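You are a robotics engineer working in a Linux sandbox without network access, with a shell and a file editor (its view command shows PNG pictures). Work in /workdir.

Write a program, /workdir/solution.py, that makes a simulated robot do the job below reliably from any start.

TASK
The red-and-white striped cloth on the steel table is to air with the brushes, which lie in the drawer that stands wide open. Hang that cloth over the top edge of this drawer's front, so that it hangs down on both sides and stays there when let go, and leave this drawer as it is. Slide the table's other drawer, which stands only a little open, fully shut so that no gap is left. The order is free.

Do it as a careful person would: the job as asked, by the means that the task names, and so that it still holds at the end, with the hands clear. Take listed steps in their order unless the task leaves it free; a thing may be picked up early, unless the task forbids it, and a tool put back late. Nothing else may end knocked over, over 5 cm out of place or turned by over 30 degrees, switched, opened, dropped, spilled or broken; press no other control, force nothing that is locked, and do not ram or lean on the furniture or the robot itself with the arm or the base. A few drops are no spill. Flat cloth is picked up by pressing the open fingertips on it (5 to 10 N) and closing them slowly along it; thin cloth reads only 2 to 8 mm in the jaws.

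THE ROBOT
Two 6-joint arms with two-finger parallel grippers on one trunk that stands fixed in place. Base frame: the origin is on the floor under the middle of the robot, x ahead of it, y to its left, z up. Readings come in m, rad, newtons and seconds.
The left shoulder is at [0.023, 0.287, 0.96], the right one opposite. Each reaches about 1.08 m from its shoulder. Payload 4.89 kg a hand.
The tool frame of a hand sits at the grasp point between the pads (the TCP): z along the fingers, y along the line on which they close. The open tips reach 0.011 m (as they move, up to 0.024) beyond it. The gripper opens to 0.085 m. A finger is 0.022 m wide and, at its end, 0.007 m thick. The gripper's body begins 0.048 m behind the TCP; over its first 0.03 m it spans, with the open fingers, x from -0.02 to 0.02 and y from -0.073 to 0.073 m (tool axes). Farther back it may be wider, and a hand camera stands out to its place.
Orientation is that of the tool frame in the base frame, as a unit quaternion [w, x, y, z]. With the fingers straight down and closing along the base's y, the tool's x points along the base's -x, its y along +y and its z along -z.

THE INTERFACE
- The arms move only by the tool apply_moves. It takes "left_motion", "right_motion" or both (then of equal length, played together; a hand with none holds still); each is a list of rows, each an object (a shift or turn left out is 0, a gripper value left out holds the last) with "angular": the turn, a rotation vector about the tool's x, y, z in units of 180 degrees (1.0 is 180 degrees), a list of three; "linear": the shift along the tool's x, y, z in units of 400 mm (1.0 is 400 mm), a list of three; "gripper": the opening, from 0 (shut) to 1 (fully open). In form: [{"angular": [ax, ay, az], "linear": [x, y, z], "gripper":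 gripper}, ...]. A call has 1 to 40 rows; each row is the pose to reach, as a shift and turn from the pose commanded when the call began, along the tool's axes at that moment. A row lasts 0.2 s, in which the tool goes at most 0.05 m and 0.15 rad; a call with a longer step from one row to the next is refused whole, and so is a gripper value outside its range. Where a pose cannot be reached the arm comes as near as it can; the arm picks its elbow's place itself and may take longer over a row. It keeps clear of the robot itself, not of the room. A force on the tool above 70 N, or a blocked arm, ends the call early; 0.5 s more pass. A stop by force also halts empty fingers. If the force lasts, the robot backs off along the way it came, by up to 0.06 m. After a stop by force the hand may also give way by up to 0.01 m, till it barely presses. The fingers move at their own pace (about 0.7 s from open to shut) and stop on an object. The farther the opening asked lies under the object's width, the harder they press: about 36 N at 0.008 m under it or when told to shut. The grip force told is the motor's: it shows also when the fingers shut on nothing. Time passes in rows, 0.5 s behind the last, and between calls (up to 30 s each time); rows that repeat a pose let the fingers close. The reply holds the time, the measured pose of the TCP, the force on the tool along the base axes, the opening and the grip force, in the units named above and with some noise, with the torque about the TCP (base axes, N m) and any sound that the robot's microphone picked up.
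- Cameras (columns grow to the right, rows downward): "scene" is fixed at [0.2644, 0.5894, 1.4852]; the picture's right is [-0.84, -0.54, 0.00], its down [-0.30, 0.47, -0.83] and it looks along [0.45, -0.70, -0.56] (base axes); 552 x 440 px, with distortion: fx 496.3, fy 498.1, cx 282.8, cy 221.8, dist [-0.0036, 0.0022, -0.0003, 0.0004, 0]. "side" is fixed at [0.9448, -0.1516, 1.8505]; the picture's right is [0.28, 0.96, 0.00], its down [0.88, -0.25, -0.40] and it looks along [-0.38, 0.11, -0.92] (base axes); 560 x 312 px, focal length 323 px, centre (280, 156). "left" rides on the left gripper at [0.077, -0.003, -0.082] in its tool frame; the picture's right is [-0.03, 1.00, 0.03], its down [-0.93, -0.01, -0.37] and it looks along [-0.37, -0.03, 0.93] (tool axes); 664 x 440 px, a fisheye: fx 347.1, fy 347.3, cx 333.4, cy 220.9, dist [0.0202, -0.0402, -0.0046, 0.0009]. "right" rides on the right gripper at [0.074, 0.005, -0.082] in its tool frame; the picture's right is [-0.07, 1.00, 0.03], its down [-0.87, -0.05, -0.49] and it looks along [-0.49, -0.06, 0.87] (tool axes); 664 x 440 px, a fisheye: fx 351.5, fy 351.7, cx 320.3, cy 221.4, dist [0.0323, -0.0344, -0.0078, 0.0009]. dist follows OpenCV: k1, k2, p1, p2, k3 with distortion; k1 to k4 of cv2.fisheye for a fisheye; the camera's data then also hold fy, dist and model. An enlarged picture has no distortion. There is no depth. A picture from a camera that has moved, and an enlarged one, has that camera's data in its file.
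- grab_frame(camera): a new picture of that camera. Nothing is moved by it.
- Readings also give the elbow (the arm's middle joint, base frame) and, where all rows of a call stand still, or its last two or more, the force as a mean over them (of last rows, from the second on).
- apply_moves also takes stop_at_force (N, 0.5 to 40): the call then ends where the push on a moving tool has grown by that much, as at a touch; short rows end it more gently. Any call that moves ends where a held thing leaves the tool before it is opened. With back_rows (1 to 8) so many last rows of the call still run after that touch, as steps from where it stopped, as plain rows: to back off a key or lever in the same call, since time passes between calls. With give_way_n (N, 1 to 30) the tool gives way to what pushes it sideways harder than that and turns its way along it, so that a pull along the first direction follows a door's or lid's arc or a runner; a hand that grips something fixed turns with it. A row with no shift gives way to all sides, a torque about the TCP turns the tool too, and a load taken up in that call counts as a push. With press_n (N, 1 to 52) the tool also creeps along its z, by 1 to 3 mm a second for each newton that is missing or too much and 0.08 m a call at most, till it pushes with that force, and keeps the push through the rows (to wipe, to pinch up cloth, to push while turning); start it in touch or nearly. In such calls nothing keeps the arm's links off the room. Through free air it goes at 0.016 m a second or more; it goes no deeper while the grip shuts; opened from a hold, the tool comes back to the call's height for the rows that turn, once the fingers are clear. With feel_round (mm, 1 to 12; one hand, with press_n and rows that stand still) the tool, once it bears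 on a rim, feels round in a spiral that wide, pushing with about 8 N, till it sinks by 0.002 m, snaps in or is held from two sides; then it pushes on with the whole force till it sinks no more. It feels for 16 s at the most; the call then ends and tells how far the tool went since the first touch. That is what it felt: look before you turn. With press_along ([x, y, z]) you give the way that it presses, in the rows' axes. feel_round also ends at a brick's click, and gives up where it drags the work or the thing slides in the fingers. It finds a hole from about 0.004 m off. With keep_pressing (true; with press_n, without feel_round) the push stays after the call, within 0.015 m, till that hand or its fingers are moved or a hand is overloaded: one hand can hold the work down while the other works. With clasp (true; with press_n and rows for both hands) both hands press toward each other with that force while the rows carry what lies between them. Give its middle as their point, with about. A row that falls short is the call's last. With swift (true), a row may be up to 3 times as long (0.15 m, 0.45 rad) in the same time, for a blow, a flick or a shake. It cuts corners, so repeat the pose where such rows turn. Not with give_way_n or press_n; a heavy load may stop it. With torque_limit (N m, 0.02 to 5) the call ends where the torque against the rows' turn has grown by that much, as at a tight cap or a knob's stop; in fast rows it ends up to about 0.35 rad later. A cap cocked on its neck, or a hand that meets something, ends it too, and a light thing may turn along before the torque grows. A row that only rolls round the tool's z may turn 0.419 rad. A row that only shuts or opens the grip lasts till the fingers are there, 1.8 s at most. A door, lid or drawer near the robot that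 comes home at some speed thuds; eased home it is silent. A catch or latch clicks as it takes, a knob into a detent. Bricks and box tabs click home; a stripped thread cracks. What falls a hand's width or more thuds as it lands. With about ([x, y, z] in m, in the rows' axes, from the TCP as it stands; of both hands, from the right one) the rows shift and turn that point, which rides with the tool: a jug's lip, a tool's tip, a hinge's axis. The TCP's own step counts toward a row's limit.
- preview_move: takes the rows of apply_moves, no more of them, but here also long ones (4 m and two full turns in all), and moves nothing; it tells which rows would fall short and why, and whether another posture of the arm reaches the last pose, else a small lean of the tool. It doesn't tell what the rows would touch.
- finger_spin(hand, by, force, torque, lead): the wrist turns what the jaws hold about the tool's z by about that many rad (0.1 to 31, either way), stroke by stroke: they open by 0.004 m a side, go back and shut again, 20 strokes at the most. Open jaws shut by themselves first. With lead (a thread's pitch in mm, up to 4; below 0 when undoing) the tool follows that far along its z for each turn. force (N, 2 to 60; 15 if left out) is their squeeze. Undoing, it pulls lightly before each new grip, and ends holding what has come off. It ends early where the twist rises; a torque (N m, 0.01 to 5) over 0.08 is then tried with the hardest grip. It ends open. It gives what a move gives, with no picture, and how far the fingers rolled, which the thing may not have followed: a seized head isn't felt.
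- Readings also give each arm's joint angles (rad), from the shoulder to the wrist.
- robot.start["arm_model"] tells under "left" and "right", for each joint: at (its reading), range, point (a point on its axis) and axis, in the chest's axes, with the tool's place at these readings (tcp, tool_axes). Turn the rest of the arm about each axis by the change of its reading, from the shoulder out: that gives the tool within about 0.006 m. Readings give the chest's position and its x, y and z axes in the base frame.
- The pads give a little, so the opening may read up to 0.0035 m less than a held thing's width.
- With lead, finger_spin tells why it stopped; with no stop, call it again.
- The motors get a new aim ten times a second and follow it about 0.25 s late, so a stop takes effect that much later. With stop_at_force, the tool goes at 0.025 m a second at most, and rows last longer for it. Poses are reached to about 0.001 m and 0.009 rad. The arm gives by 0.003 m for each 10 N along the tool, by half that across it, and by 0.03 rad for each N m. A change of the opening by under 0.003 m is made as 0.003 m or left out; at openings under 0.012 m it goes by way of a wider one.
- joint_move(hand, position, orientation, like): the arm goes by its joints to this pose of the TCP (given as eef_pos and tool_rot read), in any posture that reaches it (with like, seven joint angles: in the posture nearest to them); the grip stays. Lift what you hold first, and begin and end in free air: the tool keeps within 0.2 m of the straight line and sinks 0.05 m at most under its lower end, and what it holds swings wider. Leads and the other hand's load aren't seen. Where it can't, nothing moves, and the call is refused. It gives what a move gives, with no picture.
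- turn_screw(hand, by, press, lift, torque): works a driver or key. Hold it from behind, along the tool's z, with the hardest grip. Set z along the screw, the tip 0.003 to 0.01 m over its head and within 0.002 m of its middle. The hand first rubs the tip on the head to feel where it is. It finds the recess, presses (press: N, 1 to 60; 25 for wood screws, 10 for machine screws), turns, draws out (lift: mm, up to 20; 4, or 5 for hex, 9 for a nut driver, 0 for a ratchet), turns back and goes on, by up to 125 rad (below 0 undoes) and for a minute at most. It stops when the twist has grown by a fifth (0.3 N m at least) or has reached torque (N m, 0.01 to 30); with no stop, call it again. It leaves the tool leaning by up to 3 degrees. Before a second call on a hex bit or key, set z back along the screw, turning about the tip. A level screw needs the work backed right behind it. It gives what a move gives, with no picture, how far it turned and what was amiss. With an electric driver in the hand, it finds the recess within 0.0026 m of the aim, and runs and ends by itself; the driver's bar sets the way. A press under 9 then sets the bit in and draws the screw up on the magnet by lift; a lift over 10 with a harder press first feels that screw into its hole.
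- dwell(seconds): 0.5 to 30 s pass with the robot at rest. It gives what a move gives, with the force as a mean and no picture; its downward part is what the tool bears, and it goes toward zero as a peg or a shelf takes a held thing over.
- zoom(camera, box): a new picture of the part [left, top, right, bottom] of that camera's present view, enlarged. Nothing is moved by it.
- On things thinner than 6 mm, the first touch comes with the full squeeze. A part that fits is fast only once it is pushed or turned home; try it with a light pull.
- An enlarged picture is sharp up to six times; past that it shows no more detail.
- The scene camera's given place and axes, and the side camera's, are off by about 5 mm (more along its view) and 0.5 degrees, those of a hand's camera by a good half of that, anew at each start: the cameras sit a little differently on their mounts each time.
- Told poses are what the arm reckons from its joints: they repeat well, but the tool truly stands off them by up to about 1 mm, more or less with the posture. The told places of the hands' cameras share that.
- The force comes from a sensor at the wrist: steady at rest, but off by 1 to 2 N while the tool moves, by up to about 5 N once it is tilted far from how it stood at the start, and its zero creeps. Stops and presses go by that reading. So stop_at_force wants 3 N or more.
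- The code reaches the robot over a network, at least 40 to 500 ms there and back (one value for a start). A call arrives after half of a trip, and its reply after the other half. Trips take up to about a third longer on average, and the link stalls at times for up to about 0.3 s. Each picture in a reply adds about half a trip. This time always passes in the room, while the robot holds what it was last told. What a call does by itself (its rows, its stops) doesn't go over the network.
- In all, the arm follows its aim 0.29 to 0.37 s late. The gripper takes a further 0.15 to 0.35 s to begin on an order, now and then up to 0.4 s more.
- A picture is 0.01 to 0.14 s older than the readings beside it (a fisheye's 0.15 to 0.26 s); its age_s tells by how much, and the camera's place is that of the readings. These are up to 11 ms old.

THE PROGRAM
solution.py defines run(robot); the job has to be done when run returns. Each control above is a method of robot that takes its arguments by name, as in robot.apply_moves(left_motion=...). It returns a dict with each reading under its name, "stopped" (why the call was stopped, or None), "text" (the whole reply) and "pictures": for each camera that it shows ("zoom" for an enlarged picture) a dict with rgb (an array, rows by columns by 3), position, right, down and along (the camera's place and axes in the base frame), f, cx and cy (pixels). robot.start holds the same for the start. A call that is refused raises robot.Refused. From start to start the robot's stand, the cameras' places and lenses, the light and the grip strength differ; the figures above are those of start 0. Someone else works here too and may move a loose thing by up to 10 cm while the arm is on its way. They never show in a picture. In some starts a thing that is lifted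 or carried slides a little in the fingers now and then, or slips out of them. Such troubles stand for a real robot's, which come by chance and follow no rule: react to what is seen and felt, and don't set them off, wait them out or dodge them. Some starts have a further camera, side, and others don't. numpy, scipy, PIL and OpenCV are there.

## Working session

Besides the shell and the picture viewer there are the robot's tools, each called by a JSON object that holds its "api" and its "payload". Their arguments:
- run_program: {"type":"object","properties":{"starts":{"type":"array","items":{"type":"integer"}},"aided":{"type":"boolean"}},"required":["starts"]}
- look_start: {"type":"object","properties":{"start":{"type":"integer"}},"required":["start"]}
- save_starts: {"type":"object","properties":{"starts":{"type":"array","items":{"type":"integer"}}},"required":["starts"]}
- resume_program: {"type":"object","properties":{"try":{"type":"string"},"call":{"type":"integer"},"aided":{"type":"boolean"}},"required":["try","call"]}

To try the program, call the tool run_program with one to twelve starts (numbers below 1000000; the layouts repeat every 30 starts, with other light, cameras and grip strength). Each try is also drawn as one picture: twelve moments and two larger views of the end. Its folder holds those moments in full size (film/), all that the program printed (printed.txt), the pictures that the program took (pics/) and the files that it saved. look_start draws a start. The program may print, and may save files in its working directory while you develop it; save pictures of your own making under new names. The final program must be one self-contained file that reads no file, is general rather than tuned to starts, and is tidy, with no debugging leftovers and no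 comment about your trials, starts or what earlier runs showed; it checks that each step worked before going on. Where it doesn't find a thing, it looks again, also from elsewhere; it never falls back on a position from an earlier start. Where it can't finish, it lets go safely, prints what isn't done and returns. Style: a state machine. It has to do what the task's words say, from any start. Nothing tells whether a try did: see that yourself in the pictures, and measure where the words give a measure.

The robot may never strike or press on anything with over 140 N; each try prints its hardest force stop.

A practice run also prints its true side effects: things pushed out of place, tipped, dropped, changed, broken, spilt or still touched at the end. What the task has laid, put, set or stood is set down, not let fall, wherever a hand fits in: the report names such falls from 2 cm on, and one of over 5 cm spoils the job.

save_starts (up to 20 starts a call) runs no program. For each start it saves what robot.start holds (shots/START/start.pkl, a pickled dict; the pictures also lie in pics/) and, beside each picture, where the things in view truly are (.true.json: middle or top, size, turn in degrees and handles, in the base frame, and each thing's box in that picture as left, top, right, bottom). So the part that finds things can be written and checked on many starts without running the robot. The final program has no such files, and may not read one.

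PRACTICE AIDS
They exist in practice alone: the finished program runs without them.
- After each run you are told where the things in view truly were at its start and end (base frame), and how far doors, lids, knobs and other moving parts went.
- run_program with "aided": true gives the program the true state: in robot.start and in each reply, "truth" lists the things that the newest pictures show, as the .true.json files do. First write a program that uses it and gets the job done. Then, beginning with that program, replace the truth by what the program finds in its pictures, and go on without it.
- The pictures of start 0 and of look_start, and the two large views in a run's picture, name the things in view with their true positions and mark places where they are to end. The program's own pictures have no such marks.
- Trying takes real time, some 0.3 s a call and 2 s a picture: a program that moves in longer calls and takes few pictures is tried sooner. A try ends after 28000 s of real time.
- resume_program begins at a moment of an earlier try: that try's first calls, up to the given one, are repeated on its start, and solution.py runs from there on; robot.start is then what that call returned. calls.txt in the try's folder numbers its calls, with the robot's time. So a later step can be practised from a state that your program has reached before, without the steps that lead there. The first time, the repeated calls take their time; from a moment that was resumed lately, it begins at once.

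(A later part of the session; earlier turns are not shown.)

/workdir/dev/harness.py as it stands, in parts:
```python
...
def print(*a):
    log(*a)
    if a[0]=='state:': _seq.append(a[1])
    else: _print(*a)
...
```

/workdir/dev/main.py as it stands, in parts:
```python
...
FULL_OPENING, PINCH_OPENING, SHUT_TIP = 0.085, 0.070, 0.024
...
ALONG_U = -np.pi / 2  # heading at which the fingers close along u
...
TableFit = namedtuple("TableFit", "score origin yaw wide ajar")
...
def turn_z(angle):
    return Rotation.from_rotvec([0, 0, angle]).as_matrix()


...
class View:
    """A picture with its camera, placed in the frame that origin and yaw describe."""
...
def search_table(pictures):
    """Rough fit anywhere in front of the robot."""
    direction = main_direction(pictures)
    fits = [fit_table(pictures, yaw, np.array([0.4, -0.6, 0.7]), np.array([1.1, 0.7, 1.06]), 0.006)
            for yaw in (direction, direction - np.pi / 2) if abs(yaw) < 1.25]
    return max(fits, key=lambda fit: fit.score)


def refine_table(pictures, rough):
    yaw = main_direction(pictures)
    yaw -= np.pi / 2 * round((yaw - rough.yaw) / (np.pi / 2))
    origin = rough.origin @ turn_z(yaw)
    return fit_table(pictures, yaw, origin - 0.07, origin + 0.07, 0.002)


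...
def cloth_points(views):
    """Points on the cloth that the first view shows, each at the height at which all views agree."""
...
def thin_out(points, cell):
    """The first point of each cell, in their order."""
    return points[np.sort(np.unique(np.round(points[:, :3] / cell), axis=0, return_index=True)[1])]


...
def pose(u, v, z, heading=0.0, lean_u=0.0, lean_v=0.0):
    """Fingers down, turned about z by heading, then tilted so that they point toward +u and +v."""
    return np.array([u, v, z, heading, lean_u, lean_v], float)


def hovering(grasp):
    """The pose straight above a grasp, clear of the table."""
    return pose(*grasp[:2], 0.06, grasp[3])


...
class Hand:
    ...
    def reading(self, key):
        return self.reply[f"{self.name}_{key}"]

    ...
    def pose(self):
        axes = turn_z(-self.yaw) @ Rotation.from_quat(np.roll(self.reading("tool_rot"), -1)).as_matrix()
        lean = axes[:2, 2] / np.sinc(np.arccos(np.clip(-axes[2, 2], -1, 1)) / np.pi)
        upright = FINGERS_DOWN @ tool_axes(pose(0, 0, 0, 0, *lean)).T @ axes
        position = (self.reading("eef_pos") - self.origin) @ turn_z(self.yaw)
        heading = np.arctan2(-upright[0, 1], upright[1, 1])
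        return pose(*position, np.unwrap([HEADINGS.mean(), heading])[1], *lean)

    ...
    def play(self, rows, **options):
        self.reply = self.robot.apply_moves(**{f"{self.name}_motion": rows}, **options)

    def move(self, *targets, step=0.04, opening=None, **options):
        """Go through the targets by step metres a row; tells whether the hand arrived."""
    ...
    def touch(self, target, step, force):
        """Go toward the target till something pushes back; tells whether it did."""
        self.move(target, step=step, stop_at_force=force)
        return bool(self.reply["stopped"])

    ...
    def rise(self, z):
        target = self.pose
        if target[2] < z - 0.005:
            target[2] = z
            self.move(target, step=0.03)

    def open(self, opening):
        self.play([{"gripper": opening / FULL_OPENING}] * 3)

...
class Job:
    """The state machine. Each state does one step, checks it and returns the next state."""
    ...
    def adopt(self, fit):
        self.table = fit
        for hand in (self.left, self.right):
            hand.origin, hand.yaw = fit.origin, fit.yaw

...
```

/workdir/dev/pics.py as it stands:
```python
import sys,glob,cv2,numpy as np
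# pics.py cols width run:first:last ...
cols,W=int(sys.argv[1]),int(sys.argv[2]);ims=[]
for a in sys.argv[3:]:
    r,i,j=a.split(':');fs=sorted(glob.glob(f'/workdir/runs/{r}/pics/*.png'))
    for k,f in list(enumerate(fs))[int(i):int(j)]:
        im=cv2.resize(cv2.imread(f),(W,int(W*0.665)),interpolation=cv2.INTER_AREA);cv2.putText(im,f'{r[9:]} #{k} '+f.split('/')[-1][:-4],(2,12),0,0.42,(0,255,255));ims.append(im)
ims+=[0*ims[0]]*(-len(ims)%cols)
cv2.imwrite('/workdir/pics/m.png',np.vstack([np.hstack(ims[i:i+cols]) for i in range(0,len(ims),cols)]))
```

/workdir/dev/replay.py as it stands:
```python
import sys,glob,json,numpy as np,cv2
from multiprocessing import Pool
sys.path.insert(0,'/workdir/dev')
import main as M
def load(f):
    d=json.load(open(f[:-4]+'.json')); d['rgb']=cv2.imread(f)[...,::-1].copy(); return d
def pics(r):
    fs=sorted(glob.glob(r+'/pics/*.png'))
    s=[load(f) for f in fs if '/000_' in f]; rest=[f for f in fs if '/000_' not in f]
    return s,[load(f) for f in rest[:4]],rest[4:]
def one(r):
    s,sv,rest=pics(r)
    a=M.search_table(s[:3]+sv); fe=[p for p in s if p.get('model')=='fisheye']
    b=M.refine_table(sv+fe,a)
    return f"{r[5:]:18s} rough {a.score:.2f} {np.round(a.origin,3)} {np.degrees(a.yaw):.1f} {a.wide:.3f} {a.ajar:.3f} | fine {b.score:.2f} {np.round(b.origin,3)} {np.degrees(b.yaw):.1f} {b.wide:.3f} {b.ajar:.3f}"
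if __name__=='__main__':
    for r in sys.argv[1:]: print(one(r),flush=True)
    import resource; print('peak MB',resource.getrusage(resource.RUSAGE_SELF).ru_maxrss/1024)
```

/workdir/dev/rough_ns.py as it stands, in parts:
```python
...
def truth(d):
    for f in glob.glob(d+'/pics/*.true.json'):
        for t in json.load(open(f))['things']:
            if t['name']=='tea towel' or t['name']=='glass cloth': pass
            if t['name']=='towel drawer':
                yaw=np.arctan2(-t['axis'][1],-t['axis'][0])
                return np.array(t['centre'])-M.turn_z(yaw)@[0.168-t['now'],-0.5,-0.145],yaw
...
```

```bash
cd /workdir && python dev/pics.py 4 380 027_start2018:14:20 027_start2016:14:20; sed -n '30,48p' runs/027_start2018/calls.txt | tr '\n' ';'
```

```text
30 75.4 s apply_moves;31 77.5 s apply_moves;32 83.0 s apply_moves;33 83.2 s grab_frame;34 85.5 s apply_moves;35 92.4 s apply_moves;36 94.6 s dwell;37 95.0 s grab_frame;38 97.4 s apply_moves;39 97.6 s grab_frame;40 100.0 s apply_moves;41 102.3 s apply_moves;42 104.4 s apply_moves;43 104.7 s grab_frame;44 106.5 s apply_moves;45 106.8 s grab_frame;46 109.0 s apply_moves;47 109.3 s grab_frame;48 113.4 s apply_moves;
```

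View /workdir/pics/m.png

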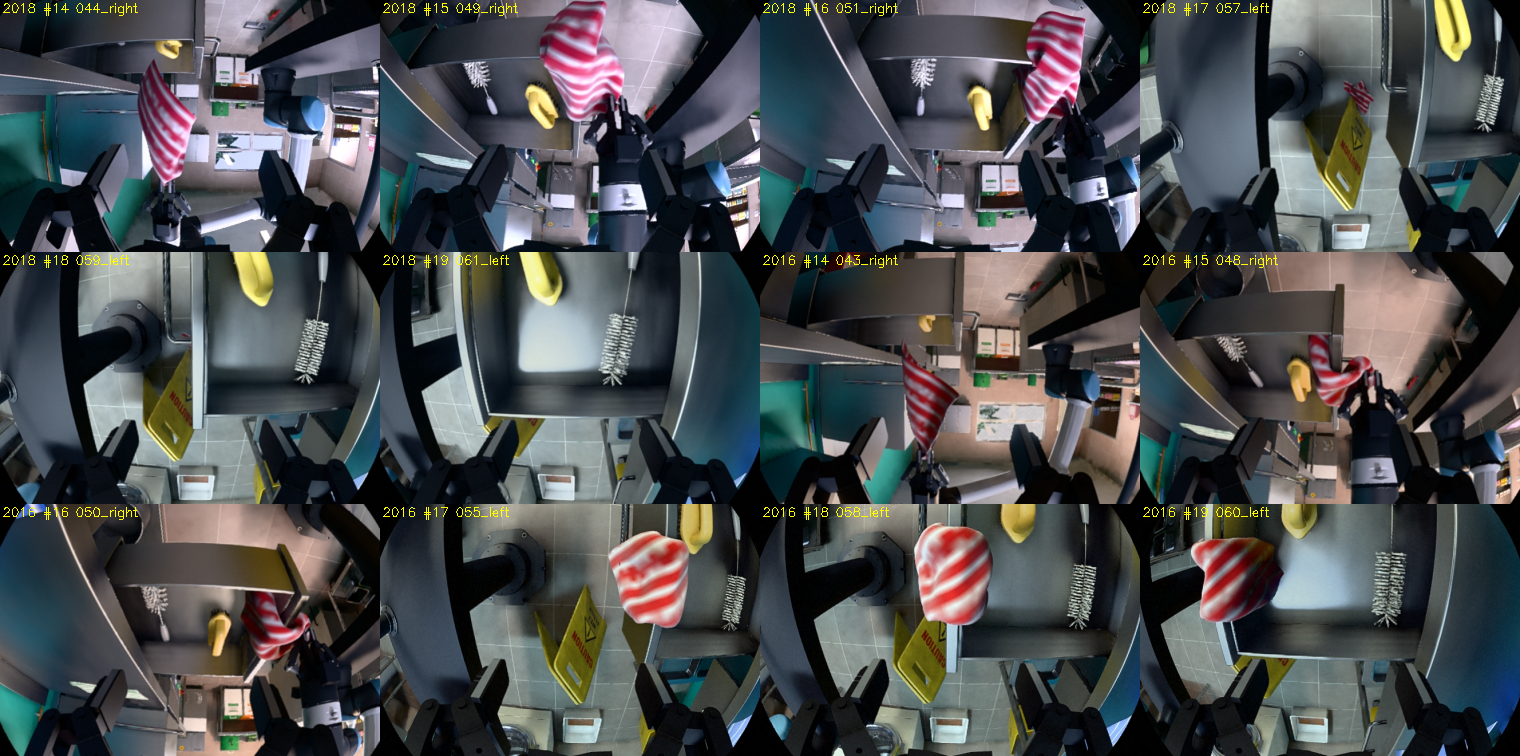

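```bash
cd /workdir && cp dev/main.py dev/main_v4.py && python - <<'EOF'
import glob,cv2,numpy as np
ims=[]
for r in sorted(glob.glob('runs/02[67]_*')):
    fs=sorted(glob.glob(r+'/pics/*.png'))
    im=cv2.imread(fs[14])[70:360,215:365].copy();cv2.putText(im,r.split('start')[-1],(2,14),0,0.5,(0,255,255),2);ims.append(cv2.resize(im,(112,217),interpolation=cv2.INTER_AREA))
cv2.imwrite('pics/m.png',np.vstack([np.hstack(ims[:12]),np.hstack(ims[12:])]))
EOF
cat dev/harness.py; grep -n "press_n" runs/017_*/log.txt | cut -c1-260
```

```text
# ======== development harness ========
import pickle as _pk
_log=open('log.txt','w')
def log(*a):
    _log.write(' '.join(map(str,a))+'\n');_log.flush()
_print=print
_seq=[]
def print(*a):
    log(*a)
    if a[0]=='state:': _seq.append(a[1])
    else: _print(*a)
_play=Hand.play
def _p(self,rows,**o):
    r=_play(self,rows,**o);q=self.reply
    log(f"  t={q['t']:.1f}",self.name,len(rows),np.round(self.pose,3).tolist(),'F',self.reading('contact_force'),'op',self.reading('opening'),q.get('heard',''),(q['stopped'] or '')[:80])
    if q.get('heard'): _seq.append('['+str(q['heard'])[:30]+']')
    if 'left the tool' in (q['stopped'] or ''): _seq.append('[SLIP]')
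    if 'press_n' in o: _seq.append('op%.1f'%(1000*self.reading('opening')))
    return r
Hand.play=_p
_dump=[]
def _wrap(name):
    f=getattr(Job,name)
    def g(self):
        try: return f(self)
        finally:
            import copy;_dump.append((name,{k:copy.deepcopy(v) for k,v in self.__dict__.items() if k in('keep_off','edge','cloth','grasp','length','home','undone')},tuple(self.table or ())))
            _pk.dump(_dump,open('dump.pkl','wb'))
            if name in('find_table','survey'): log(self.table)
            if name=='lift' and self.length: _seq.append('L%.3f'%self.length)
    g.__name__=name;setattr(Job,name,g)
for _n in('find_table','survey','find_cloth','approach','lift','check_hang'): _wrap(_n)
def run(robot):
    try: Job(robot).run()
    finally: _print(' '.join(_seq).replace('find_table survey shut_drawer','..').replace('find_cloth approach pinch','FAP'))
_ims=[]
def snap(job,tag=''):
    im=job.right.look().sample(job.edge+grid(np.arange(-0.15,0.15,0.0015)[:200],0,np.arange(0.2,-0.19,-0.0015)[:260]))[0].transpose(1,0,2)
    im=im.astype(np.uint8)[...,::-1].copy();cv2.putText(im,tag,(2,14),0,0.5,(0,255,255));_ims.append(im)
    pad=_ims+[0*im]*(-len(_ims)%6);cv2.imwrite('strip.png',np.vstack([np.hstack(pad[i:i+6]) for i in range(0,len(pad),6)]))
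def true_cloth(job,rep):
    tr=rep.get('truth') or []
    f=lambda P:np.round((np.array(P)-job.table.origin)@turn_z(job.table.yaw)-job.edge,3)
    for t in (tr['things'] if isinstance(tr,dict) else tr):
        if t['name']=='glass cloth' and f(t['centre'])[1]<0.27: return f(t['centre']).tolist(),f(t['own_corners'])[:,::2].tolist()
_fd=flap_drop
def flap_drop(a,b,e,s):
    r=_fd(a,b,e,s);_seq.append('%s%.0f'%('oi'[s>0],r*1000));return r
```

View /workdir/pics/m.png

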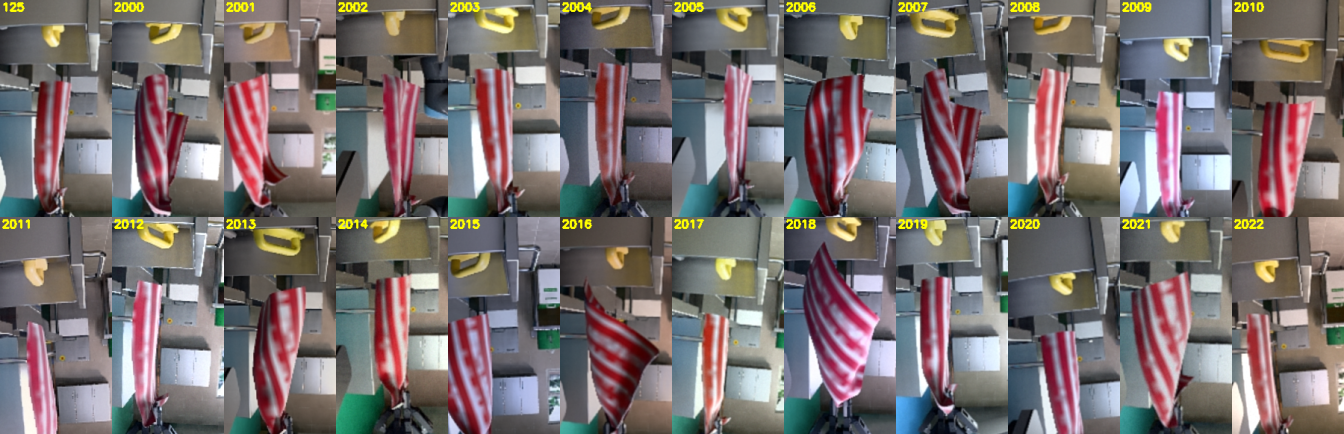

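```bash
cd /workdir && cat > dev/x4.py <<'EOF'


def things(rep):
    tr = rep.get("truth") or []
    return tr["things"] if isinstance(tr, dict) else tr


def run(robot):
    key = min(PLAN, key=lambda k: np.linalg.norm(np.array(k) - robot.start["left_eef_pos"]))
    origin, yaw, variants = PLAN[key]
    job = Job(robot)
    job.adopt(TableFit(2, np.array(origin), yaw, 0.3, 0.1))
    hand = job.left
    f = lambda P: (np.array(P) - origin) @ turn_z(yaw)
    def cloth(v0):
        for cam in ("left", "side", "scene", "right"):
            c = [t for t in things(robot.grab_frame(camera=cam)) if t["name"] == "glass cloth" and abs(f(t["centre"])[1] - v0) < 0.11]
            if c: return c[0]
    for v0, (name, d, dv, lean, press, op, n) in zip((0.24, 0.0), variants):
        hand.move(pose(0.03, v0, 0.2, ALONG_U), opening=op)
        t = cloth(v0); C = f(t["corners"]); near = C[np.argsort(C[:, 0])[:2]].mean(0); far = C[np.argsort(C[:, 0])[2:]].mean(0)
        w = (far - near) / np.linalg.norm(far - near); spot = near + w * d + np.array([-w[1], w[0], 0]) * dv
        g = pose(*spot[:2], 0, ALONG_U + np.arctan2(w[1], w[0]), lean_u=lean)
        hand.move(g + pose(0, 0, 0.035))
        hand.touch(g - pose(0, 0, 0.005), 0.003, 4)
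        hand.play([{}] * 3 + [{"gripper": float(x)} for x in np.linspace(op / FULL_OPENING, 0, n)] + [{}] * 3, press_n=press)
        o = hand.reading("opening")
        hand.move(hovering(g), pose(-0.06, g[1], 0.21, g[3]), pose(-0.2, g[1], 0.25, g[3]), step=0.02)
        t = cloth(v0)
        if t:
            C = f(t["own_corners"]) - hand.pose[:3]
            print(name, "op %.1f %.1f near %.0f far %.0f low %.0f" % (o * 1e3, hand.reading("opening") * 1e3, 1e3 * np.linalg.norm(C[0] - C[1]), 1e3 * np.linalg.norm(C[2] - C[3]), -1e3 * C[:, 2].min()))
        if v0:
            hand.move(pose(-0.1, 0.3, 0.33, g[3]), pose(0.1, 0.3, 0.31, g[3], lean_u=0.4), pose(0.12, 0.3, 0.07, g[3], lean_u=0.4)); hand.open(0.06); hand.rise(0.15)
EOF
cat > dev/mk4.py <<'EOF'
# mk4.py first count "variants"
import sys,pickle,numpy as np
sys.path.insert(0,'/workdir/dev');import rough
starts=eval(sys.argv[1]);V=eval(sys.argv[2]);P={}
for i,s in enumerate(starts):
    d=f'/workdir/shots/{s}';o,y=rough.truth(d);k=tuple(map(float,pickle.load(open(d+'/start.pkl','rb'))['left_eef_pos']))
    P[k]=(o.tolist(),float(y),[V[i%len(V)],V[(i+len(V)//2)%len(V)]])
open('/workdir/solution.py','w').write(open('/workdir/dev/main.py').read()+f'\nPLAN={P!r}\n'+open('/workdir/dev/x4.py').read())
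EOF
python dev/mk4.py "[1003,1004,1008,1009,1013,1019]" "[('base',.02,0,0,7,.07,15),('tilt06',.02,0,.06,7,.07,15),('tilt15',.02,0,.15,7,.07,15),('inside',.043,0,0,10,.07,15),('fold',.02,-.035,0,7,.07,15),('shallow',.008,0,0,10,.07,15)]"
```

```text
(no output)
```

{"api": "run_program", "payload": {"starts": [1003,1004,1008,1009,1013,1019], "aided": true}}

```text
start 1003: the program ran to its end; ended at 51 s after 17 calls; force stops 0; side effects: glass cloth was pushed out of place; glass cloth is still touched; picture: runs/028_start1003/film.png
truly, at the start (base frame, m): towel drawer middle [0.819, -0.369, 0.755], slid to 0.1 (shut 0.0, open 0.336); glass cloth middle [0.953, 0.126, 0.903], its own corners [[0.831, 0.211, 0.903], [0.831, 0.204, 0.904], [1.088, 0.162, 0.904], [1.09, 0.165, 0.903]], 56% lying open
truly, at the end (base frame, m): towel drawer middle [0.819, -0.369, 0.755], slid to 0.1 (shut 0.0, open 0.336); glass cloth middle [0.589, 0.136, 1.044], its own corners [[0.592, 0.213, 1.068], [0.565, 0.216, 1.105], [0.599, 0.178, 0.922], [0.556, 0.122, 0.909]], 14% lying open; brush drawer middle [0.648, 0.144, 0.755], slid to 0.3055 (shut 0.0, open 0.336); scrubbing brush middle [0.62, 0.21, 0.755], turned -94.0 degrees
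truly, parts that move: towel drawer slides from 0 (shut) to 336 (open) mm: 100 at the start, 100 to 100 on the way, 100 at the end; brush drawer slides from 0 (shut) to 336 (open) mm: 305.5 at the start, 305.5 to 305.5 on the way, 305.5 at the end; dishwasher start key slides from 0 (shut) to 2 (open) mm: -0 at the start, -0 to -0 on the way, -0 at the end
base op 4.3 4.0 near 18 far 36 low 228
inside op 2.3 2.3 near 46 far 69 low 237

start 1004: the program ran to its end; ended at 59 s after 17 calls; force stops 0; side effects: glass cloth was pushed out of place; glass cloth is still touched; picture: runs/028_start1004/film.png
truly, at the start (base frame, m): towel drawer middle [0.835, -0.321, 0.752], slid to 0.1 (shut 0.0, open 0.336); glass cloth middle [0.929, 0.183, 0.901], its own corners [[0.801, 0.257, 0.9], [0.801, 0.251, 0.902], [1.06, 0.23, 0.902], [1.062, 0.233, 0.9]], 56% lying open; brush drawer middle [0.598, 0.176, 0.752], slid to 0.33 (shut 0.0, open 0.336)
truly, at the end (base frame, m): towel drawer middle [0.835, -0.321, 0.752], slid to 0.1 (shut 0.0, open 0.336); glass cloth middle [0.57, 0.186, 1.039], its own corners [[0.533, 0.241, 1.101], [0.535, 0.237, 1.106], [0.589, 0.237, 0.937], [0.539, 0.197, 0.894]], 13% lying open; brush drawer middle [0.598, 0.176, 0.752], slid to 0.33 (shut 0.0, open 0.336); scrubbing brush middle [0.58, 0.239, 0.752], turned -120.0 degrees; bottle brush middle [0.729, 0.182, 0.743], turned -95.0 degrees
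truly, parts that move: towel drawer slides from 0 (shut) to 336 (open) mm: 100 at the start, 100 to 100 on the way, 100 at the end; brush drawer slides from 0 (shut) to 336 (open) mm: 330 at the start, 330 to 330 on the way, 330 at the end; dishwasher start key slides from 0 (shut) to 2 (open) mm: -0 at the start, -0 to -0 on the way, -0 at the end
tilt06 op 5.6 3.3 near 6 far 79 low 258
fold op 8.1 7.0 near 8 far 71 low 250

start 1008: the program ran to its end; ended at 48 s after 17 calls; force stops 0; side effects: glass cloth was pushed out of place; picture: runs/028_start1008/film.png
truly, at the start (base frame, m): towel drawer middle [0.831, -0.278, 0.757], slid to 0.1 (shut 0.0, open 0.336); glass cloth middle [0.898, 0.23, 0.906], its own corners [[0.766, 0.298, 0.905], [0.767, 0.291, 0.907], [1.027, 0.284, 0.907], [1.028, 0.287, 0.905]], 56% lying open; brush drawer middle [0.568, 0.206, 0.757], slid to 0.33 (shut 0.0, open 0.336); scrubbing brush middle [0.527, 0.265, 0.757], turned -66.0 degrees
truly, at the end (base frame, m): towel drawer middle [0.831, -0.278, 0.757], slid to 0.1 (shut 0.0, open 0.336); glass cloth middle [0.868, 0.229, 0.905], its own corners [[0.739, 0.287, 0.905], [0.735, 0.286, 0.906], [0.995, 0.287, 0.907], [0.996, 0.29, 0.905]], 54% lying open; brush drawer middle [0.568, 0.206, 0.757], slid to 0.33 (shut 0.0, open 0.336); scrubbing brush middle [0.527, 0.265, 0.757], turned -66.0 degrees; bottle brush middle [0.696, 0.218, 0.747], turned -88.0 degrees
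truly, parts that move: towel drawer slides from 0 (shut) to 336 (open) mm: 100 at the start, 100 to 100 on the way, 100 at the end; brush drawer slides from 0 (shut) to 336 (open) mm: 330 at the start, 330 to 330 on the way, 330 at the end; dishwasher start key slides from 0 (shut) to 2 (open) mm: -0 at the start, -0 to -0 on the way, -0 at the end
tilt15 op 1.2 1.2 near 121 far 104 low 322
shallow op 20.0 20.0 near 4 far 4 low 247

start 1009: the program ran to its end; ended at 61 s after 17 calls; force stops 0; side effects: glass cloth was pushed out of place; glass cloth is still touched; picture: runs/028_start1009/film.png
truly, at the start (base frame, m): towel drawer middle [0.852, -0.246, 0.746], slid to 0.1 (shut 0.0, open 0.336); glass cloth middle [0.919, 0.262, 0.894], its own corners [[0.786, 0.33, 0.894], [0.787, 0.323, 0.895], [1.047, 0.316, 0.895], [1.049, 0.319, 0.894]], 56% lying open; scrubbing brush middle [0.589, 0.301, 0.746], turned -86.0 degrees; brush drawer middle [0.626, 0.24, 0.746], slid to 0.2932 (shut 0.0, open 0.336)
truly, at the end (base frame, m): towel drawer middle [0.852, -0.246, 0.746], slid to 0.1 (shut 0.0, open 0.336); glass cloth middle [0.551, 0.245, 1.025], its own corners [[0.535, 0.292, 1.117], [0.517, 0.283, 1.125], [0.554, 0.306, 0.902], [0.542, 0.3, 0.9]], 9% lying open; brush drawer middle [0.626, 0.24, 0.746], slid to 0.2932 (shut 0.0, open 0.336); scrubbing brush middle [0.589, 0.301, 0.746], turned -86.0 degrees
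truly, parts that move: towel drawer slides from 0 (shut) to 336 (open) mm: 100 at the start, 100 to 100 on the way, 100 at the end; brush drawer slides from 0 (shut) to 336 (open) mm: 293.2 at the start, 293.2 to 293.2 on the way, 293.2 at the end; dishwasher start key slides from 0 (shut) to 2 (open) mm: -0 at the start, -0 to -0 on the way, -0 at the end
inside op 7.1 2.4 near 140 far 102 low 269
base op 7.7 4.1 near 21 far 27 low 239

start 1013: the program ran to its end; ended at 49 s after 17 calls; force stops 0; side effects: glass cloth was pushed out of place; glass cloth is still touched; picture: runs/028_start1013/film.png
truly, at the start (base frame, m): towel drawer middle [0.821, -0.329, 0.755], slid to 0.1 (shut 0.0, open 0.336); glass cloth middle [0.912, 0.175, 0.903], its own corners [[0.783, 0.249, 0.903], [0.783, 0.243, 0.904], [1.043, 0.223, 0.904], [1.044, 0.226, 0.903]], 56% lying open; tea towel middle [0.933, -0.349, 0.903], its own corners [[0.758, -0.197, 0.903], [0.781, -0.501, 0.903], [1.088, -0.49, 0.903], [1.066, -0.186, 0.903]], 100% lying open; brush drawer middle [0.581, 0.166, 0.755], slid to 0.33 (shut 0.0, open 0.336)
truly, at the end (base frame, m): towel drawer middle [0.821, -0.329, 0.755], slid to 0.1 (shut 0.0, open 0.336); glass cloth middle [0.558, 0.17, 1.025], its own corners [[0.446, 0.124, 1.022], [0.543, 0.218, 1.155], [0.545, 0.246, 0.936], [0.561, 0.141, 0.869]], 22% lying open; brush drawer middle [0.581, 0.166, 0.755], slid to 0.33 (shut 0.0, open 0.336); scrubbing brush middle [0.554, 0.235, 0.755], turned -62.0 degrees; tea towel middle [0.933, -0.349, 0.903], its own corners [[0.758, -0.197, 0.903], [0.781, -0.501, 0.903], [1.088, -0.49, 0.903], [1.066, -0.186, 0.903]], 100% lying open; bottle brush middle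 [0.703, 0.167, 0.745], turned -83.0 degrees
truly, parts that move: towel drawer slides from 0 (shut) to 336 (open) mm: 100 at the start, 100 to 100 on the way, 100 at the end; brush drawer slides from 0 (shut) to 336 (open) mm: 330 at the start, 330 to 330 on the way, 330 at the end; dishwasher start key slides from 0 (shut) to 2 (open) mm: -0 at the start, -0 to -0 on the way, -0 at the end
fold op 6.8 6.8 near 8 far 52 low 250
tilt06 op 2.4 2.4 near 189 far 126 low 279

start 1019: the program ran to its end; ended at 56 s after 17 calls; force stops 0; side effects: glass cloth was pushed out of place; glass cloth is still touched; picture: runs/028_start1019/film.png
truly, at the start (base frame, m): towel drawer middle [0.818, -0.328, 0.755], slid to 0.1 (shut 0.0, open 0.336); glass cloth middle [0.934, 0.171, 0.904], its own corners [[0.809, 0.251, 0.903], [0.809, 0.245, 0.905], [1.067, 0.213, 0.905], [1.069, 0.215, 0.903]], 56% lying open; tea towel middle [0.928, -0.353, 0.903], its own corners [[0.762, -0.193, 0.903], [0.769, -0.498, 0.903], [1.077, -0.502, 0.903], [1.07, -0.197, 0.903]], 100% lying open
truly, at the end (base frame, m): towel drawer middle [0.818, -0.328, 0.755], slid to 0.1 (shut 0.0, open 0.336); glass cloth middle [0.576, 0.183, 0.997], its own corners [[0.583, 0.249, 1.126], [0.586, 0.246, 1.126], [0.592, 0.227, 0.865], [0.589, 0.231, 0.865]], 7% lying open; brush drawer middle [0.603, 0.179, 0.755], slid to 0.33 (shut 0.0, open 0.336); scrubbing brush middle [0.564, 0.248, 0.755], turned -79.0 degrees; tea towel middle [0.928, -0.353, 0.903], its own corners [[0.762, -0.193, 0.903], [0.769, -0.498, 0.903], [1.077, -0.502, 0.903], [1.07, -0.197, 0.903]], 100% lying open; bottle brush middle [0.726, 0.174, 0.746], turned -88.0 degrees
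truly, parts that move: towel drawer slides from 0 (shut) to 336 (open) mm: 100 at the start, 100 to 100 on the way, 100 at the end; brush drawer slides from 0 (shut) to 336 (open) mm: 330 at the start, 330 to 330 on the way, 330 at the end; dishwasher start key slides from 0 (shut) to 2 (open) mm: -0 at the start, -0 to -0 on the way, -0 at the end
shallow op 4.8 2.9 near 14 far 96 low 263
tilt15 op 4.0 2.0 near 2 far 5 low 284
```

```bash
cd /workdir && python dev/mk4.py "[1023,1024,1028,1029,1033,1034,1038,1039,1043,1049]" "[('f15',.02,-.015,0,7,.07,15),('f25',.02,-.025,0,7,.07,15),('f35',.02,-.035,0,7,.07,15),('f25d27',.027,-.025,0,7,.08,17),('d28p10',.028,0,0,10,.085,18)]"
```

```text
(no output)
```

{"api": "run_program", "payload": {"starts": [1023,1024,1028,1029,1033,1034,1038,1039,1043,1049], "aided": true}}

```text
start 1023: the program ran to its end; ended at 49 s after 17 calls; force stops 0; side effects: glass cloth was pushed out of place; glass cloth is still touched; picture: runs/029_start1023/film.png
truly, at the start (base frame, m): towel drawer middle [0.778, -0.395, 0.762], slid to 0.1 (shut 0.0, open 0.336); glass cloth middle [0.923, 0.097, 0.911], its own corners [[0.802, 0.184, 0.91], [0.802, 0.177, 0.912], [1.058, 0.13, 0.912], [1.06, 0.133, 0.91]], 56% lying open; brush drawer middle [0.593, 0.123, 0.762], slid to 0.33 (shut 0.0, open 0.336); scrubbing brush middle [0.572, 0.198, 0.762], turned -53.0 degrees; tea towel middle [0.887, -0.427, 0.91], its own corners [[0.73, -0.257, 0.91], [0.72, -0.562, 0.91], [1.027, -0.584, 0.91], [1.037, -0.279, 0.91]], 100% lying open
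truly, at the end (base frame, m): towel drawer middle [0.778, -0.395, 0.762], slid to 0.1 (shut 0.0, open 0.336); glass cloth middle [0.57, 0.135, 1.051], its own corners [[0.526, 0.191, 1.112], [0.529, 0.187, 1.117], [0.597, 0.177, 0.946], [0.547, 0.148, 0.904]], 14% lying open; brush drawer middle [0.593, 0.123, 0.762], slid to 0.33 (shut 0.0, open 0.336); scrubbing brush middle [0.572, 0.198, 0.762], turned -53.0 degrees; tea towel middle [0.887, -0.427, 0.91], its own corners [[0.73, -0.257, 0.91], [0.72, -0.562, 0.91], [1.027, -0.584, 0.91], [1.037, -0.279, 0.91]], 100% lying open; bottle brush middle [0.716, 0.109, 0.753], turned -90.0 degrees
truly, parts that move: towel drawer slides from 0 (shut) to 336 (open) mm: 100 at the start, 100 to 100 on the way, 100 at the end; brush drawer slides from 0 (shut) to 336 (open) mm: 330 at the start, 330 to 330 on the way, 330 at the end; dishwasher start key slides from 0 (shut) to 2 (open) mm: -0 at the start, -0 to -0 on the way, -0 at the end
f15 op 6.5 6.0 near 23 far 79 low 251
f35 op 7.6 7.2 near 8 far 72 low 251

start 1024: the program ran to its end; ended at 60 s after 17 calls; force stops 0; side effects: glass cloth was pushed out of place; glass cloth is still touched; picture: runs/029_start1024/film.png
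truly, at the start (base frame, m): towel drawer middle [0.872, -0.232, 0.761], slid to 0.1 (shut 0.0, open 0.336); glass cloth middle [0.936, 0.276, 0.91], its own corners [[0.803, 0.343, 0.909], [0.804, 0.337, 0.911], [1.064, 0.331, 0.911], [1.066, 0.334, 0.909]], 56% lying open; brush drawer middle [0.607, 0.25, 0.761], slid to 0.33 (shut 0.0, open 0.336); scrubbing brush middle [0.584, 0.308, 0.761], turned -120.0 degrees; bottle brush middle [0.734, 0.259, 0.751], turned -86.0 degrees
truly, at the end (base frame, m): towel drawer middle [0.872, -0.232, 0.761], slid to 0.1 (shut 0.0, open 0.336); glass cloth middle [0.572, 0.238, 1.047], its own corners [[0.557, 0.293, 1.149], [0.555, 0.296, 1.142], [0.594, 0.299, 0.933], [0.544, 0.223, 0.9]], 12% lying open; brush drawer middle [0.607, 0.25, 0.761], slid to 0.33 (shut 0.0, open 0.336); scrubbing brush middle [0.584, 0.308, 0.761], turned -120.0 degrees; bottle brush middle [0.734, 0.259, 0.751], turned -86.0 degrees
truly, parts that move: towel drawer slides from 0 (shut) to 336 (open) mm: 100 at the start, 100 to 100 on the way, 100 at the end; brush drawer slides from 0 (shut) to 336 (open) mm: 330 at the start, 330 to 330 on the way, 330 at the end; dishwasher start key slides from 0 (shut) to 2 (open) mm: -0 at the start, -0 to -0 on the way, -0 at the end
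f25 op 8.0 8.0 near 8 far 13 low 243
f25d27 op 6.5 3.6 near 8 far 84 low 255

start 1028: the program ran to its end; ended at 48 s after 17 calls; force stops 0; side effects: glass cloth was pushed out of place; picture: runs/029_start1028/film.png
truly, at the start (base frame, m): towel drawer middle [0.838, -0.23, 0.745], slid to 0.1 (shut 0.0, open 0.336); glass cloth middle [0.884, 0.281, 0.894], its own corners [[0.749, 0.343, 0.893], [0.751, 0.337, 0.895], [1.011, 0.34, 0.895], [1.012, 0.343, 0.893]], 56% lying open; brush drawer middle [0.556, 0.243, 0.745], slid to 0.33 (shut 0.0, open 0.336); scrubbing brush middle [0.509, 0.296, 0.745], turned -67.0 degrees; tea towel middle [0.951, -0.239, 0.893], its own corners [[0.764, -0.103, 0.893], [0.813, -0.405, 0.893], [1.119, -0.366, 0.893], [1.07, -0.065, 0.893]], 100% lying open; bottle brush middle [0.675, 0.254, 0.736], turned -93.0 degrees
truly, at the end (base frame, m): towel drawer middle [0.838, -0.23, 0.745], slid to 0.1 (shut 0.0, open 0.336); glass cloth middle [0.869, 0.281, 0.894], its own corners [[0.734, 0.34, 0.893], [0.735, 0.334, 0.895], [0.994, 0.341, 0.895], [0.995, 0.344, 0.893]], 54% lying open; brush drawer middle [0.556, 0.243, 0.745], slid to 0.33 (shut 0.0, open 0.336); scrubbing brush middle [0.509, 0.296, 0.745], turned -67.0 degrees; tea towel middle [0.951, -0.239, 0.893], its own corners [[0.764, -0.103, 0.893], [0.813, -0.405, 0.893], [1.119, -0.366, 0.893], [1.07, -0.065, 0.893]], 100% lying open; bottle brush middle [0.675, 0.254, 0.736], turned -93.0 degrees
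truly, parts that move: towel drawer slides from 0 (shut) to 336 (open) mm: 100 at the start, 100 to 100 on the way, 100 at the end; brush drawer slides from 0 (shut) to 336 (open) mm: 330 at the start, 330 to 330 on the way, 330 at the end; dishwasher start key slides from 0 (shut) to 2 (open) mm: -0 at the start, -0 to -0 on the way, -0 at the end
f35 op 7.5 7.3 near 9 far 13 low 248
d28p10 op 55.3 55.3 near 6 far 4 low 247

start 1029: the program ran to its end; ended at 52 s after 17 calls; force stops 0; side effects: glass cloth was pushed out of place; glass cloth is still touched; picture: runs/029_start1029/film.png
truly, at the start (base frame, m): towel drawer middle [0.815, -0.388, 0.752], slid to 0.1 (shut 0.0, open 0.336); glass cloth middle [0.958, 0.105, 0.901], its own corners [[0.838, 0.191, 0.9], [0.837, 0.185, 0.902], [1.093, 0.139, 0.902], [1.095, 0.141, 0.9]], 56% lying open
truly, at the end (base frame, m): towel drawer middle [0.815, -0.388, 0.752], slid to 0.1 (shut 0.0, open 0.336); glass cloth middle [0.602, 0.133, 1.029], its own corners [[0.597, 0.201, 1.128], [0.575, 0.2, 1.122], [0.601, 0.181, 0.903], [0.563, 0.129, 0.894]], 16% lying open; brush drawer middle [0.628, 0.13, 0.752], slid to 0.33 (shut 0.0, open 0.336); scrubbing brush middle [0.596, 0.201, 0.752], turned -129.0 degrees; bottle brush middle [0.756, 0.119, 0.742], turned -95.0 degrees
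truly, parts that move: towel drawer slides from 0 (shut) to 336 (open) mm: 100 at the start, 100 to 100 on the way, 100 at the end; brush drawer slides from 0 (shut) to 336 (open) mm: 330 at the start, 330 to 330 on the way, 330 at the end; dishwasher start key slides from 0 (shut) to 2 (open) mm: -0 at the start, -0 to -0 on the way, -0 at the end
f25d27 op 6.8 5.5 near 18 far 22 low 248
f15 op 7.3 5.9 near 23 far 61 low 251

start 1033: the program ran to its end; ended at 55 s after 17 calls; force stops 0; side effects: glass cloth was pushed out of place; glass cloth is still touched; picture: runs/029_start1033/film.png
truly, at the start (base frame, m): towel drawer middle [0.819, -0.369, 0.746], slid to 0.1 (shut 0.0, open 0.336); glass cloth middle [0.953, 0.126, 0.894], its own corners [[0.831, 0.211, 0.894], [0.831, 0.204, 0.895], [1.088, 0.162, 0.895], [1.09, 0.165, 0.894]], 56% lying open; tea towel middle [0.928, -0.398, 0.894], its own corners [[0.768, -0.231, 0.894], [0.763, -0.537, 0.894], [1.071, -0.552, 0.894], [1.075, -0.247, 0.894]], 100% lying open; brush drawer middle [0.64, 0.145, 0.746], slid to 0.3131 (shut 0.0, open 0.336); scrubbing brush middle [0.612, 0.21, 0.746], turned -94.0 degrees
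truly, at the end (base frame, m): towel drawer middle [0.819, -0.369, 0.746], slid to 0.1 (shut 0.0, open 0.336); glass cloth middle [0.592, 0.157, 1.025], its own corners [[0.554, 0.211, 1.105], [0.554, 0.206, 1.111], [0.604, 0.215, 0.903], [0.595, 0.204, 0.896]], 9% lying open; brush drawer middle [0.64, 0.145, 0.746], slid to 0.3131 (shut 0.0, open 0.336); scrubbing brush middle [0.612, 0.21, 0.746], turned -94.0 degrees; tea towel middle [0.928, -0.398, 0.894], its own corners [[0.768, -0.231, 0.894], [0.763, -0.537, 0.894], [1.071, -0.552, 0.894], [1.075, -0.247, 0.894]], 100% lying open
truly, parts that move: towel drawer slides from 0 (shut) to 336 (open) mm: 100 at the start, 100 to 100 on the way, 100 at the end; brush drawer slides from 0 (shut) to 336 (open) mm: 313.1 at the start, 313.1 to 313.1 on the way, 313.1 at the end; dishwasher start key slides from 0 (shut) to 2 (open) mm: -0 at the start, -0 to -0 on the way, -0 at the end
d28p10 op 7.2 4.8 near 19 far 51 low 246
f25 op 8.0 8.0 near 7 far 16 low 245

start 1034: the program ran to its end; ended at 52 s after 17 calls; force stops 0; side effects: glass cloth was pushed out of place; glass cloth is still touched; picture: runs/029_start1034/film.png
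truly, at the start (base frame, m): towel drawer middle [0.835, -0.321, 0.744], slid to 0.1 (shut 0.0, open 0.336); glass cloth middle [0.929, 0.183, 0.893], its own corners [[0.801, 0.257, 0.892], [0.801, 0.251, 0.894], [1.06, 0.23, 0.894], [1.062, 0.233, 0.892]], 56% lying open; brush drawer middle [0.598, 0.176, 0.744], slid to 0.33 (shut 0.0, open 0.336); scrubbing brush middle [0.58, 0.239, 0.744], turned -120.0 degrees
truly, at the end (base frame, m): towel drawer middle [0.835, -0.321, 0.744], slid to 0.1 (shut 0.0, open 0.336); glass cloth middle [0.574, 0.183, 1.033], its own corners [[0.537, 0.243, 1.093], [0.537, 0.238, 1.101], [0.547, 0.201, 0.925], [0.55, 0.201, 0.886]], 15% lying open; brush drawer middle [0.598, 0.176, 0.744], slid to 0.33 (shut 0.0, open 0.336); scrubbing brush middle [0.58, 0.239, 0.744], turned -120.0 degrees; bottle brush middle [0.729, 0.182, 0.734], turned -95.0 degrees
truly, parts that move: towel drawer slides from 0 (shut) to 336 (open) mm: 100 at the start, 100 to 100 on the way, 100 at the end; brush drawer slides from 0 (shut) to 336 (open) mm: 330 at the start, 330 to 330 on the way, 330 at the end; dishwasher start key slides from 0 (shut) to 2 (open) mm: -0 at the start, -0 to -0 on the way, -0 at the end
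f15 op 5.3 4.7 near 14 far 46 low 247
f35 op 6.7 6.7 near 10 far 39 low 250

start 1038: the program ran to its end; ended at 57 s after 17 calls; force stops 0; side effects: glass cloth was pushed out of place; glass cloth is still touched; picture: runs/029_start1038/film.png
truly, at the start (base frame, m): towel drawer middle [0.831, -0.278, 0.762], slid to 0.1 (shut 0.0, open 0.336); glass cloth middle [0.898, 0.23, 0.91], its own corners [[0.766, 0.298, 0.91], [0.767, 0.291, 0.911], [1.027, 0.284, 0.911], [1.028, 0.287, 0.91]], 56% lying open; brush drawer middle [0.568, 0.206, 0.762], slid to 0.33 (shut 0.0, open 0.336); scrubbing brush middle [0.527, 0.265, 0.762], turned -66.0 degrees; bottle brush middle [0.696, 0.218, 0.752], turned -88.0 degrees; glass cloth middle [0.893, 0.46, 0.91], its own corners [[0.752, 0.509, 0.91], [0.754, 0.503, 0.911], [1.012, 0.532, 0.911], [1.013, 0.535, 0.91]], 56% lying open
truly, at the end (base frame, m): towel drawer middle [0.831, -0.278, 0.762], slid to 0.1 (shut 0.0, open 0.336); glass cloth middle [0.536, 0.201, 1.057], its own corners [[0.475, 0.236, 1.131], [0.531, 0.242, 1.171], [0.556, 0.256, 0.937], [0.538, 0.227, 0.924]], 11% lying open; brush drawer middle [0.568, 0.206, 0.762], slid to 0.33 (shut 0.0, open 0.336); scrubbing brush middle [0.527, 0.265, 0.762], turned -66.0 degrees; bottle brush middle [0.696, 0.218, 0.752], turned -88.0 degrees
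truly, parts that move: towel drawer slides from 0 (shut) to 336 (open) mm: 100 at the start, 100 to 100 on the way, 100 at the end; brush drawer slides from 0 (shut) to 336 (open) mm: 330 at the start, 330 to 330 on the way, 330 at the end; dishwasher start key slides from 0 (shut) to 2 (open) mm: -0 at the start, -0 to -0 on the way, -0 at the end
f25 op 7.0 7.0 near 7 far 14 low 244
f25d27 op 4.8 4.5 near 70 far 38 low 231

start 1039: the program ran to its end; ended at 57 s after 17 calls; force stops 0; side effects: glass cloth was pushed out of place; glass cloth is still touched; picture: runs/029_start1039/film.png
truly, at the start (base frame, m): towel drawer middle [0.852, -0.246, 0.748], slid to 0.1 (shut 0.0, open 0.336); glass cloth middle [0.919, 0.262, 0.896], its own corners [[0.786, 0.33, 0.896], [0.787, 0.323, 0.897], [1.047, 0.316, 0.897], [1.049, 0.319, 0.896]], 56% lying open; brush drawer middle [0.589, 0.238, 0.748], slid to 0.33 (shut 0.0, open 0.336); scrubbing brush middle [0.542, 0.291, 0.748], turned -43.0 degrees; bottle brush middle [0.708, 0.247, 0.738], turned -86.0 degrees; glass cloth middle [0.913, 0.492, 0.896], its own corners [[0.773, 0.541, 0.896], [0.774, 0.535, 0.897], [1.033, 0.564, 0.897], [1.034, 0.567, 0.896]], 56% lying open
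truly, at the end (base frame, m): towel drawer middle [0.852, -0.246, 0.748], slid to 0.1 (shut 0.0, open 0.336); glass cloth middle [0.544, 0.246, 1.036], its own corners [[0.529, 0.303, 1.121], [0.53, 0.295, 1.119], [0.545, 0.316, 0.927], [0.535, 0.284, 0.898]], 10% lying open; brush drawer middle [0.589, 0.238, 0.748], slid to 0.33 (shut 0.0, open 0.336); scrubbing brush middle [0.542, 0.291, 0.748], turned -43.0 degrees; bottle brush middle [0.708, 0.247, 0.738], turned -86.0 degrees
truly, parts that move: towel drawer slides from 0 (shut) to 336 (open) mm: 100 at the start, 100 to 100 on the way, 100 at the end; brush drawer slides from 0 (shut) to 336 (open) mm: 330 at the start, 330 to 330 on the way, 330 at the end; dishwasher start key slides from 0 (shut) to 2 (open) mm: -0 at the start, -0 to -0 on the way, -0 at the end
f35 op 8.7 7.6 near 9 far 14 low 245
d28p10 op 5.9 4.8 near 8 far 44 low 242

start 1043: the program ran to its end; ended at 59 s after 17 calls; force stops 0; side effects: glass cloth was pushed out of place; glass cloth is still touched; picture: runs/029_start1043/film.png
truly, at the start (base frame, m): towel drawer middle [0.821, -0.329, 0.744], slid to 0.1 (shut 0.0, open 0.336); glass cloth middle [0.912, 0.175, 0.892], its own corners [[0.783, 0.249, 0.892], [0.783, 0.243, 0.893], [1.043, 0.223, 0.893], [1.044, 0.226, 0.892]], 56% lying open; brush drawer middle [0.581, 0.166, 0.744], slid to 0.33 (shut 0.0, open 0.336); scrubbing brush middle [0.554, 0.235, 0.744], turned -62.0 degrees; tea towel middle [0.933, -0.349, 0.891], its own corners [[0.758, -0.197, 0.892], [0.781, -0.501, 0.892], [1.089, -0.49, 0.892], [1.066, -0.186, 0.892]], 100% lying open
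truly, at the end (base frame, m): towel drawer middle [0.821, -0.329, 0.744], slid to 0.1 (shut 0.0, open 0.336); glass cloth middle [0.546, 0.17, 1.02], its own corners [[0.538, 0.235, 1.12], [0.521, 0.232, 1.108], [0.536, 0.222, 0.896], [0.498, 0.177, 0.887]], 14% lying open; brush drawer middle [0.581, 0.166, 0.744], slid to 0.33 (shut 0.0, open 0.336); scrubbing brush middle [0.554, 0.235, 0.744], turned -62.0 degrees; tea towel middle [0.933, -0.349, 0.891], its own corners [[0.758, -0.197, 0.892], [0.781, -0.501, 0.892], [1.089, -0.49, 0.892], [1.066, -0.186, 0.892]], 100% lying open; bottle brush middle [0.703, 0.167, 0.734], turned -83.0 degrees
truly, parts that move: towel drawer slides from 0 (shut) to 336 (open) mm: 100 at the start, 100 to 100 on the way, 100 at the end; brush drawer slides from 0 (shut) to 336 (open) mm: 330 at the start, 330 to 330 on the way, 330 at the end; dishwasher start key slides from 0 (shut) to 2 (open) mm: -0 at the start, -0 to -0 on the way, -0 at the end
f25d27 op 6.5 4.0 near 34 far 3 low 220
f15 op 7.7 5.9 near 20 far 72 low 250

start 1049: the program ran to its end; ended at 47 s after 17 calls; force stops 0; side effects: glass cloth was pushed out of place; glass cloth is still touched; picture: runs/029_start1049/film.png
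truly, at the start (base frame, m): towel drawer middle [0.818, -0.328, 0.747], slid to 0.1 (shut 0.0, open 0.336); glass cloth middle [0.934, 0.171, 0.896], its own corners [[0.809, 0.251, 0.895], [0.809, 0.245, 0.897], [1.067, 0.213, 0.897], [1.069, 0.215, 0.895]], 56% lying open; tea towel middle [0.928, -0.353, 0.895], its own corners [[0.762, -0.193, 0.895], [0.769, -0.498, 0.895], [1.077, -0.502, 0.895], [1.07, -0.197, 0.895]], 100% lying open; brush drawer middle [0.603, 0.179, 0.747], slid to 0.33 (shut 0.0, open 0.336); scrubbing brush middle [0.564, 0.248, 0.747], turned -79.0 degrees
truly, at the end (base frame, m): towel drawer middle [0.818, -0.328, 0.747], slid to 0.1 (shut 0.0, open 0.336); glass cloth middle [0.571, 0.193, 1.027], its own corners [[0.53, 0.245, 1.107], [0.53, 0.24, 1.114], [0.581, 0.254, 0.905], [0.574, 0.244, 0.898]], 10% lying open; tea towel middle [0.928, -0.353, 0.895], its own corners [[0.762, -0.193, 0.895], [0.769, -0.498, 0.895], [1.077, -0.502, 0.895], [1.07, -0.197, 0.895]], 100% lying open; brush drawer middle [0.603, 0.179, 0.747], slid to 0.33 (shut 0.0, open 0.336); scrubbing brush middle [0.564, 0.248, 0.747], turned -79.0 degrees; bottle brush middle [0.726, 0.174, 0.738], turned -88.0 degrees
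truly, parts that move: towel drawer slides from 0 (shut) to 336 (open) mm: 100 at the start, 100 to 100 on the way, 100 at the end; brush drawer slides from 0 (shut) to 336 (open) mm: 330 at the start, 330 to 330 on the way, 330 at the end; dishwasher start key slides from 0 (shut) to 2 (open) mm: -0 at the start, -0 to -0 on the way, -0 at the end
d28p10 op 3.8 3.8 near 15 far 41 low 242
f25 op 6.6 6.6 near 9 far 13 low 242
```

```bash
cd /workdir && cp dev/main.py solution.py && cat > dev/cache.py <<'EOF'
import sys,glob,pickle,os,numpy as np
sys.path.insert(0,'/workdir/dev')
import main as M
from replay import load
for r in sys.argv[1:]:
    out='/workdir/dev/cache/'+os.path.basename(r)+'.pkl'
    if os.path.exists(out): continue
    fs=sorted(glob.glob(r+'/pics/*.png'));n=8 if int(os.path.basename(r)[:3])<22 else 10
    P=[load(f) for f in fs[:n+3]]
    T=M.refine_table([p for p in P[:n] if p.get('model')=='fisheye'],M.search_table(P[:n]))
    c=M.thin_out(M.cloth_points([M.View(p,T.origin,T.yaw) for p in P[n:]]),0.003)
    pickle.dump((tuple(T),c,fs,n),open(out,'wb'))
EOF
mkdir -p dev/cache; python dev/cache.py runs/02[067]_* runs/019_*; cat > dev/t5.py <<'EOF'
import sys,glob,pickle,numpy as np
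sys.path.insert(0,'/workdir/dev')
R=[]
for f in sorted(glob.glob('/workdir/dev/cache/*.pkl')):
    T,c,fs,n=pickle.load(open(f,'rb'))
    c=c[abs(c[:,2]-np.median(c[:,2]))<0.015]
    w=np.linalg.svd(c[:,:2]-c[:,:2].mean(0),full_matrices=False)[2][1];w*=np.sign(w[1]);a=c[:,:2]@w
    z=[p.mean()*1e3 for p in np.array_split(c[np.argsort(a),2],10)];R.append(z-np.median(z))
R=np.array(R);np.set_printoptions(precision=1,suppress=True,linewidth=160)
print(R.mean(0),R.std(0));print(np.sort(R[:,:2].mean(1)-R[:,-2:].mean(1)))
k=np.array([1,1,0,-1,-1,1,1,0,-1,-1])/2;print(np.sort(R@k))
EOF
python dev/t5.py
```

```text
[ 1.7  1.2  1.1  0.3 -0.8 -0.6 -0.4 -0.1  0.2 -0.5] [0.7 0.6 0.5 0.4 0.4 0.5 0.3 0.3 0.3 0.4]
[-0.1  0.2  0.2  0.4  0.4  0.4  0.6  0.7  0.9  1.   1.   1.1  1.1  1.2  1.2  1.3  1.4  1.4  1.4  1.4  1.5  1.5  1.5  1.6  1.8  1.8  1.8  1.8  1.9  1.9  1.9
  2.   2.   2.1  2.2  2.2  2.3  2.3  2.4  2.4  2.5  2.5  2.6  2.6  2.7  2.7  2.8  3.1]
[-0.2 -0.1  0.1  0.2  0.3  0.3  0.6  0.7  0.8  0.8  0.8  0.9  1.   1.   1.1  1.1  1.2  1.2  1.2  1.3  1.3  1.4  1.4  1.4  1.5  1.5  1.5  1.5  1.5  1.6  1.6
  1.7  1.7  1.8  1.8  1.8  1.8  1.9  2.   2.   2.1  2.1  2.1  2.2  2.3  2.6  2.6  2.8]
```

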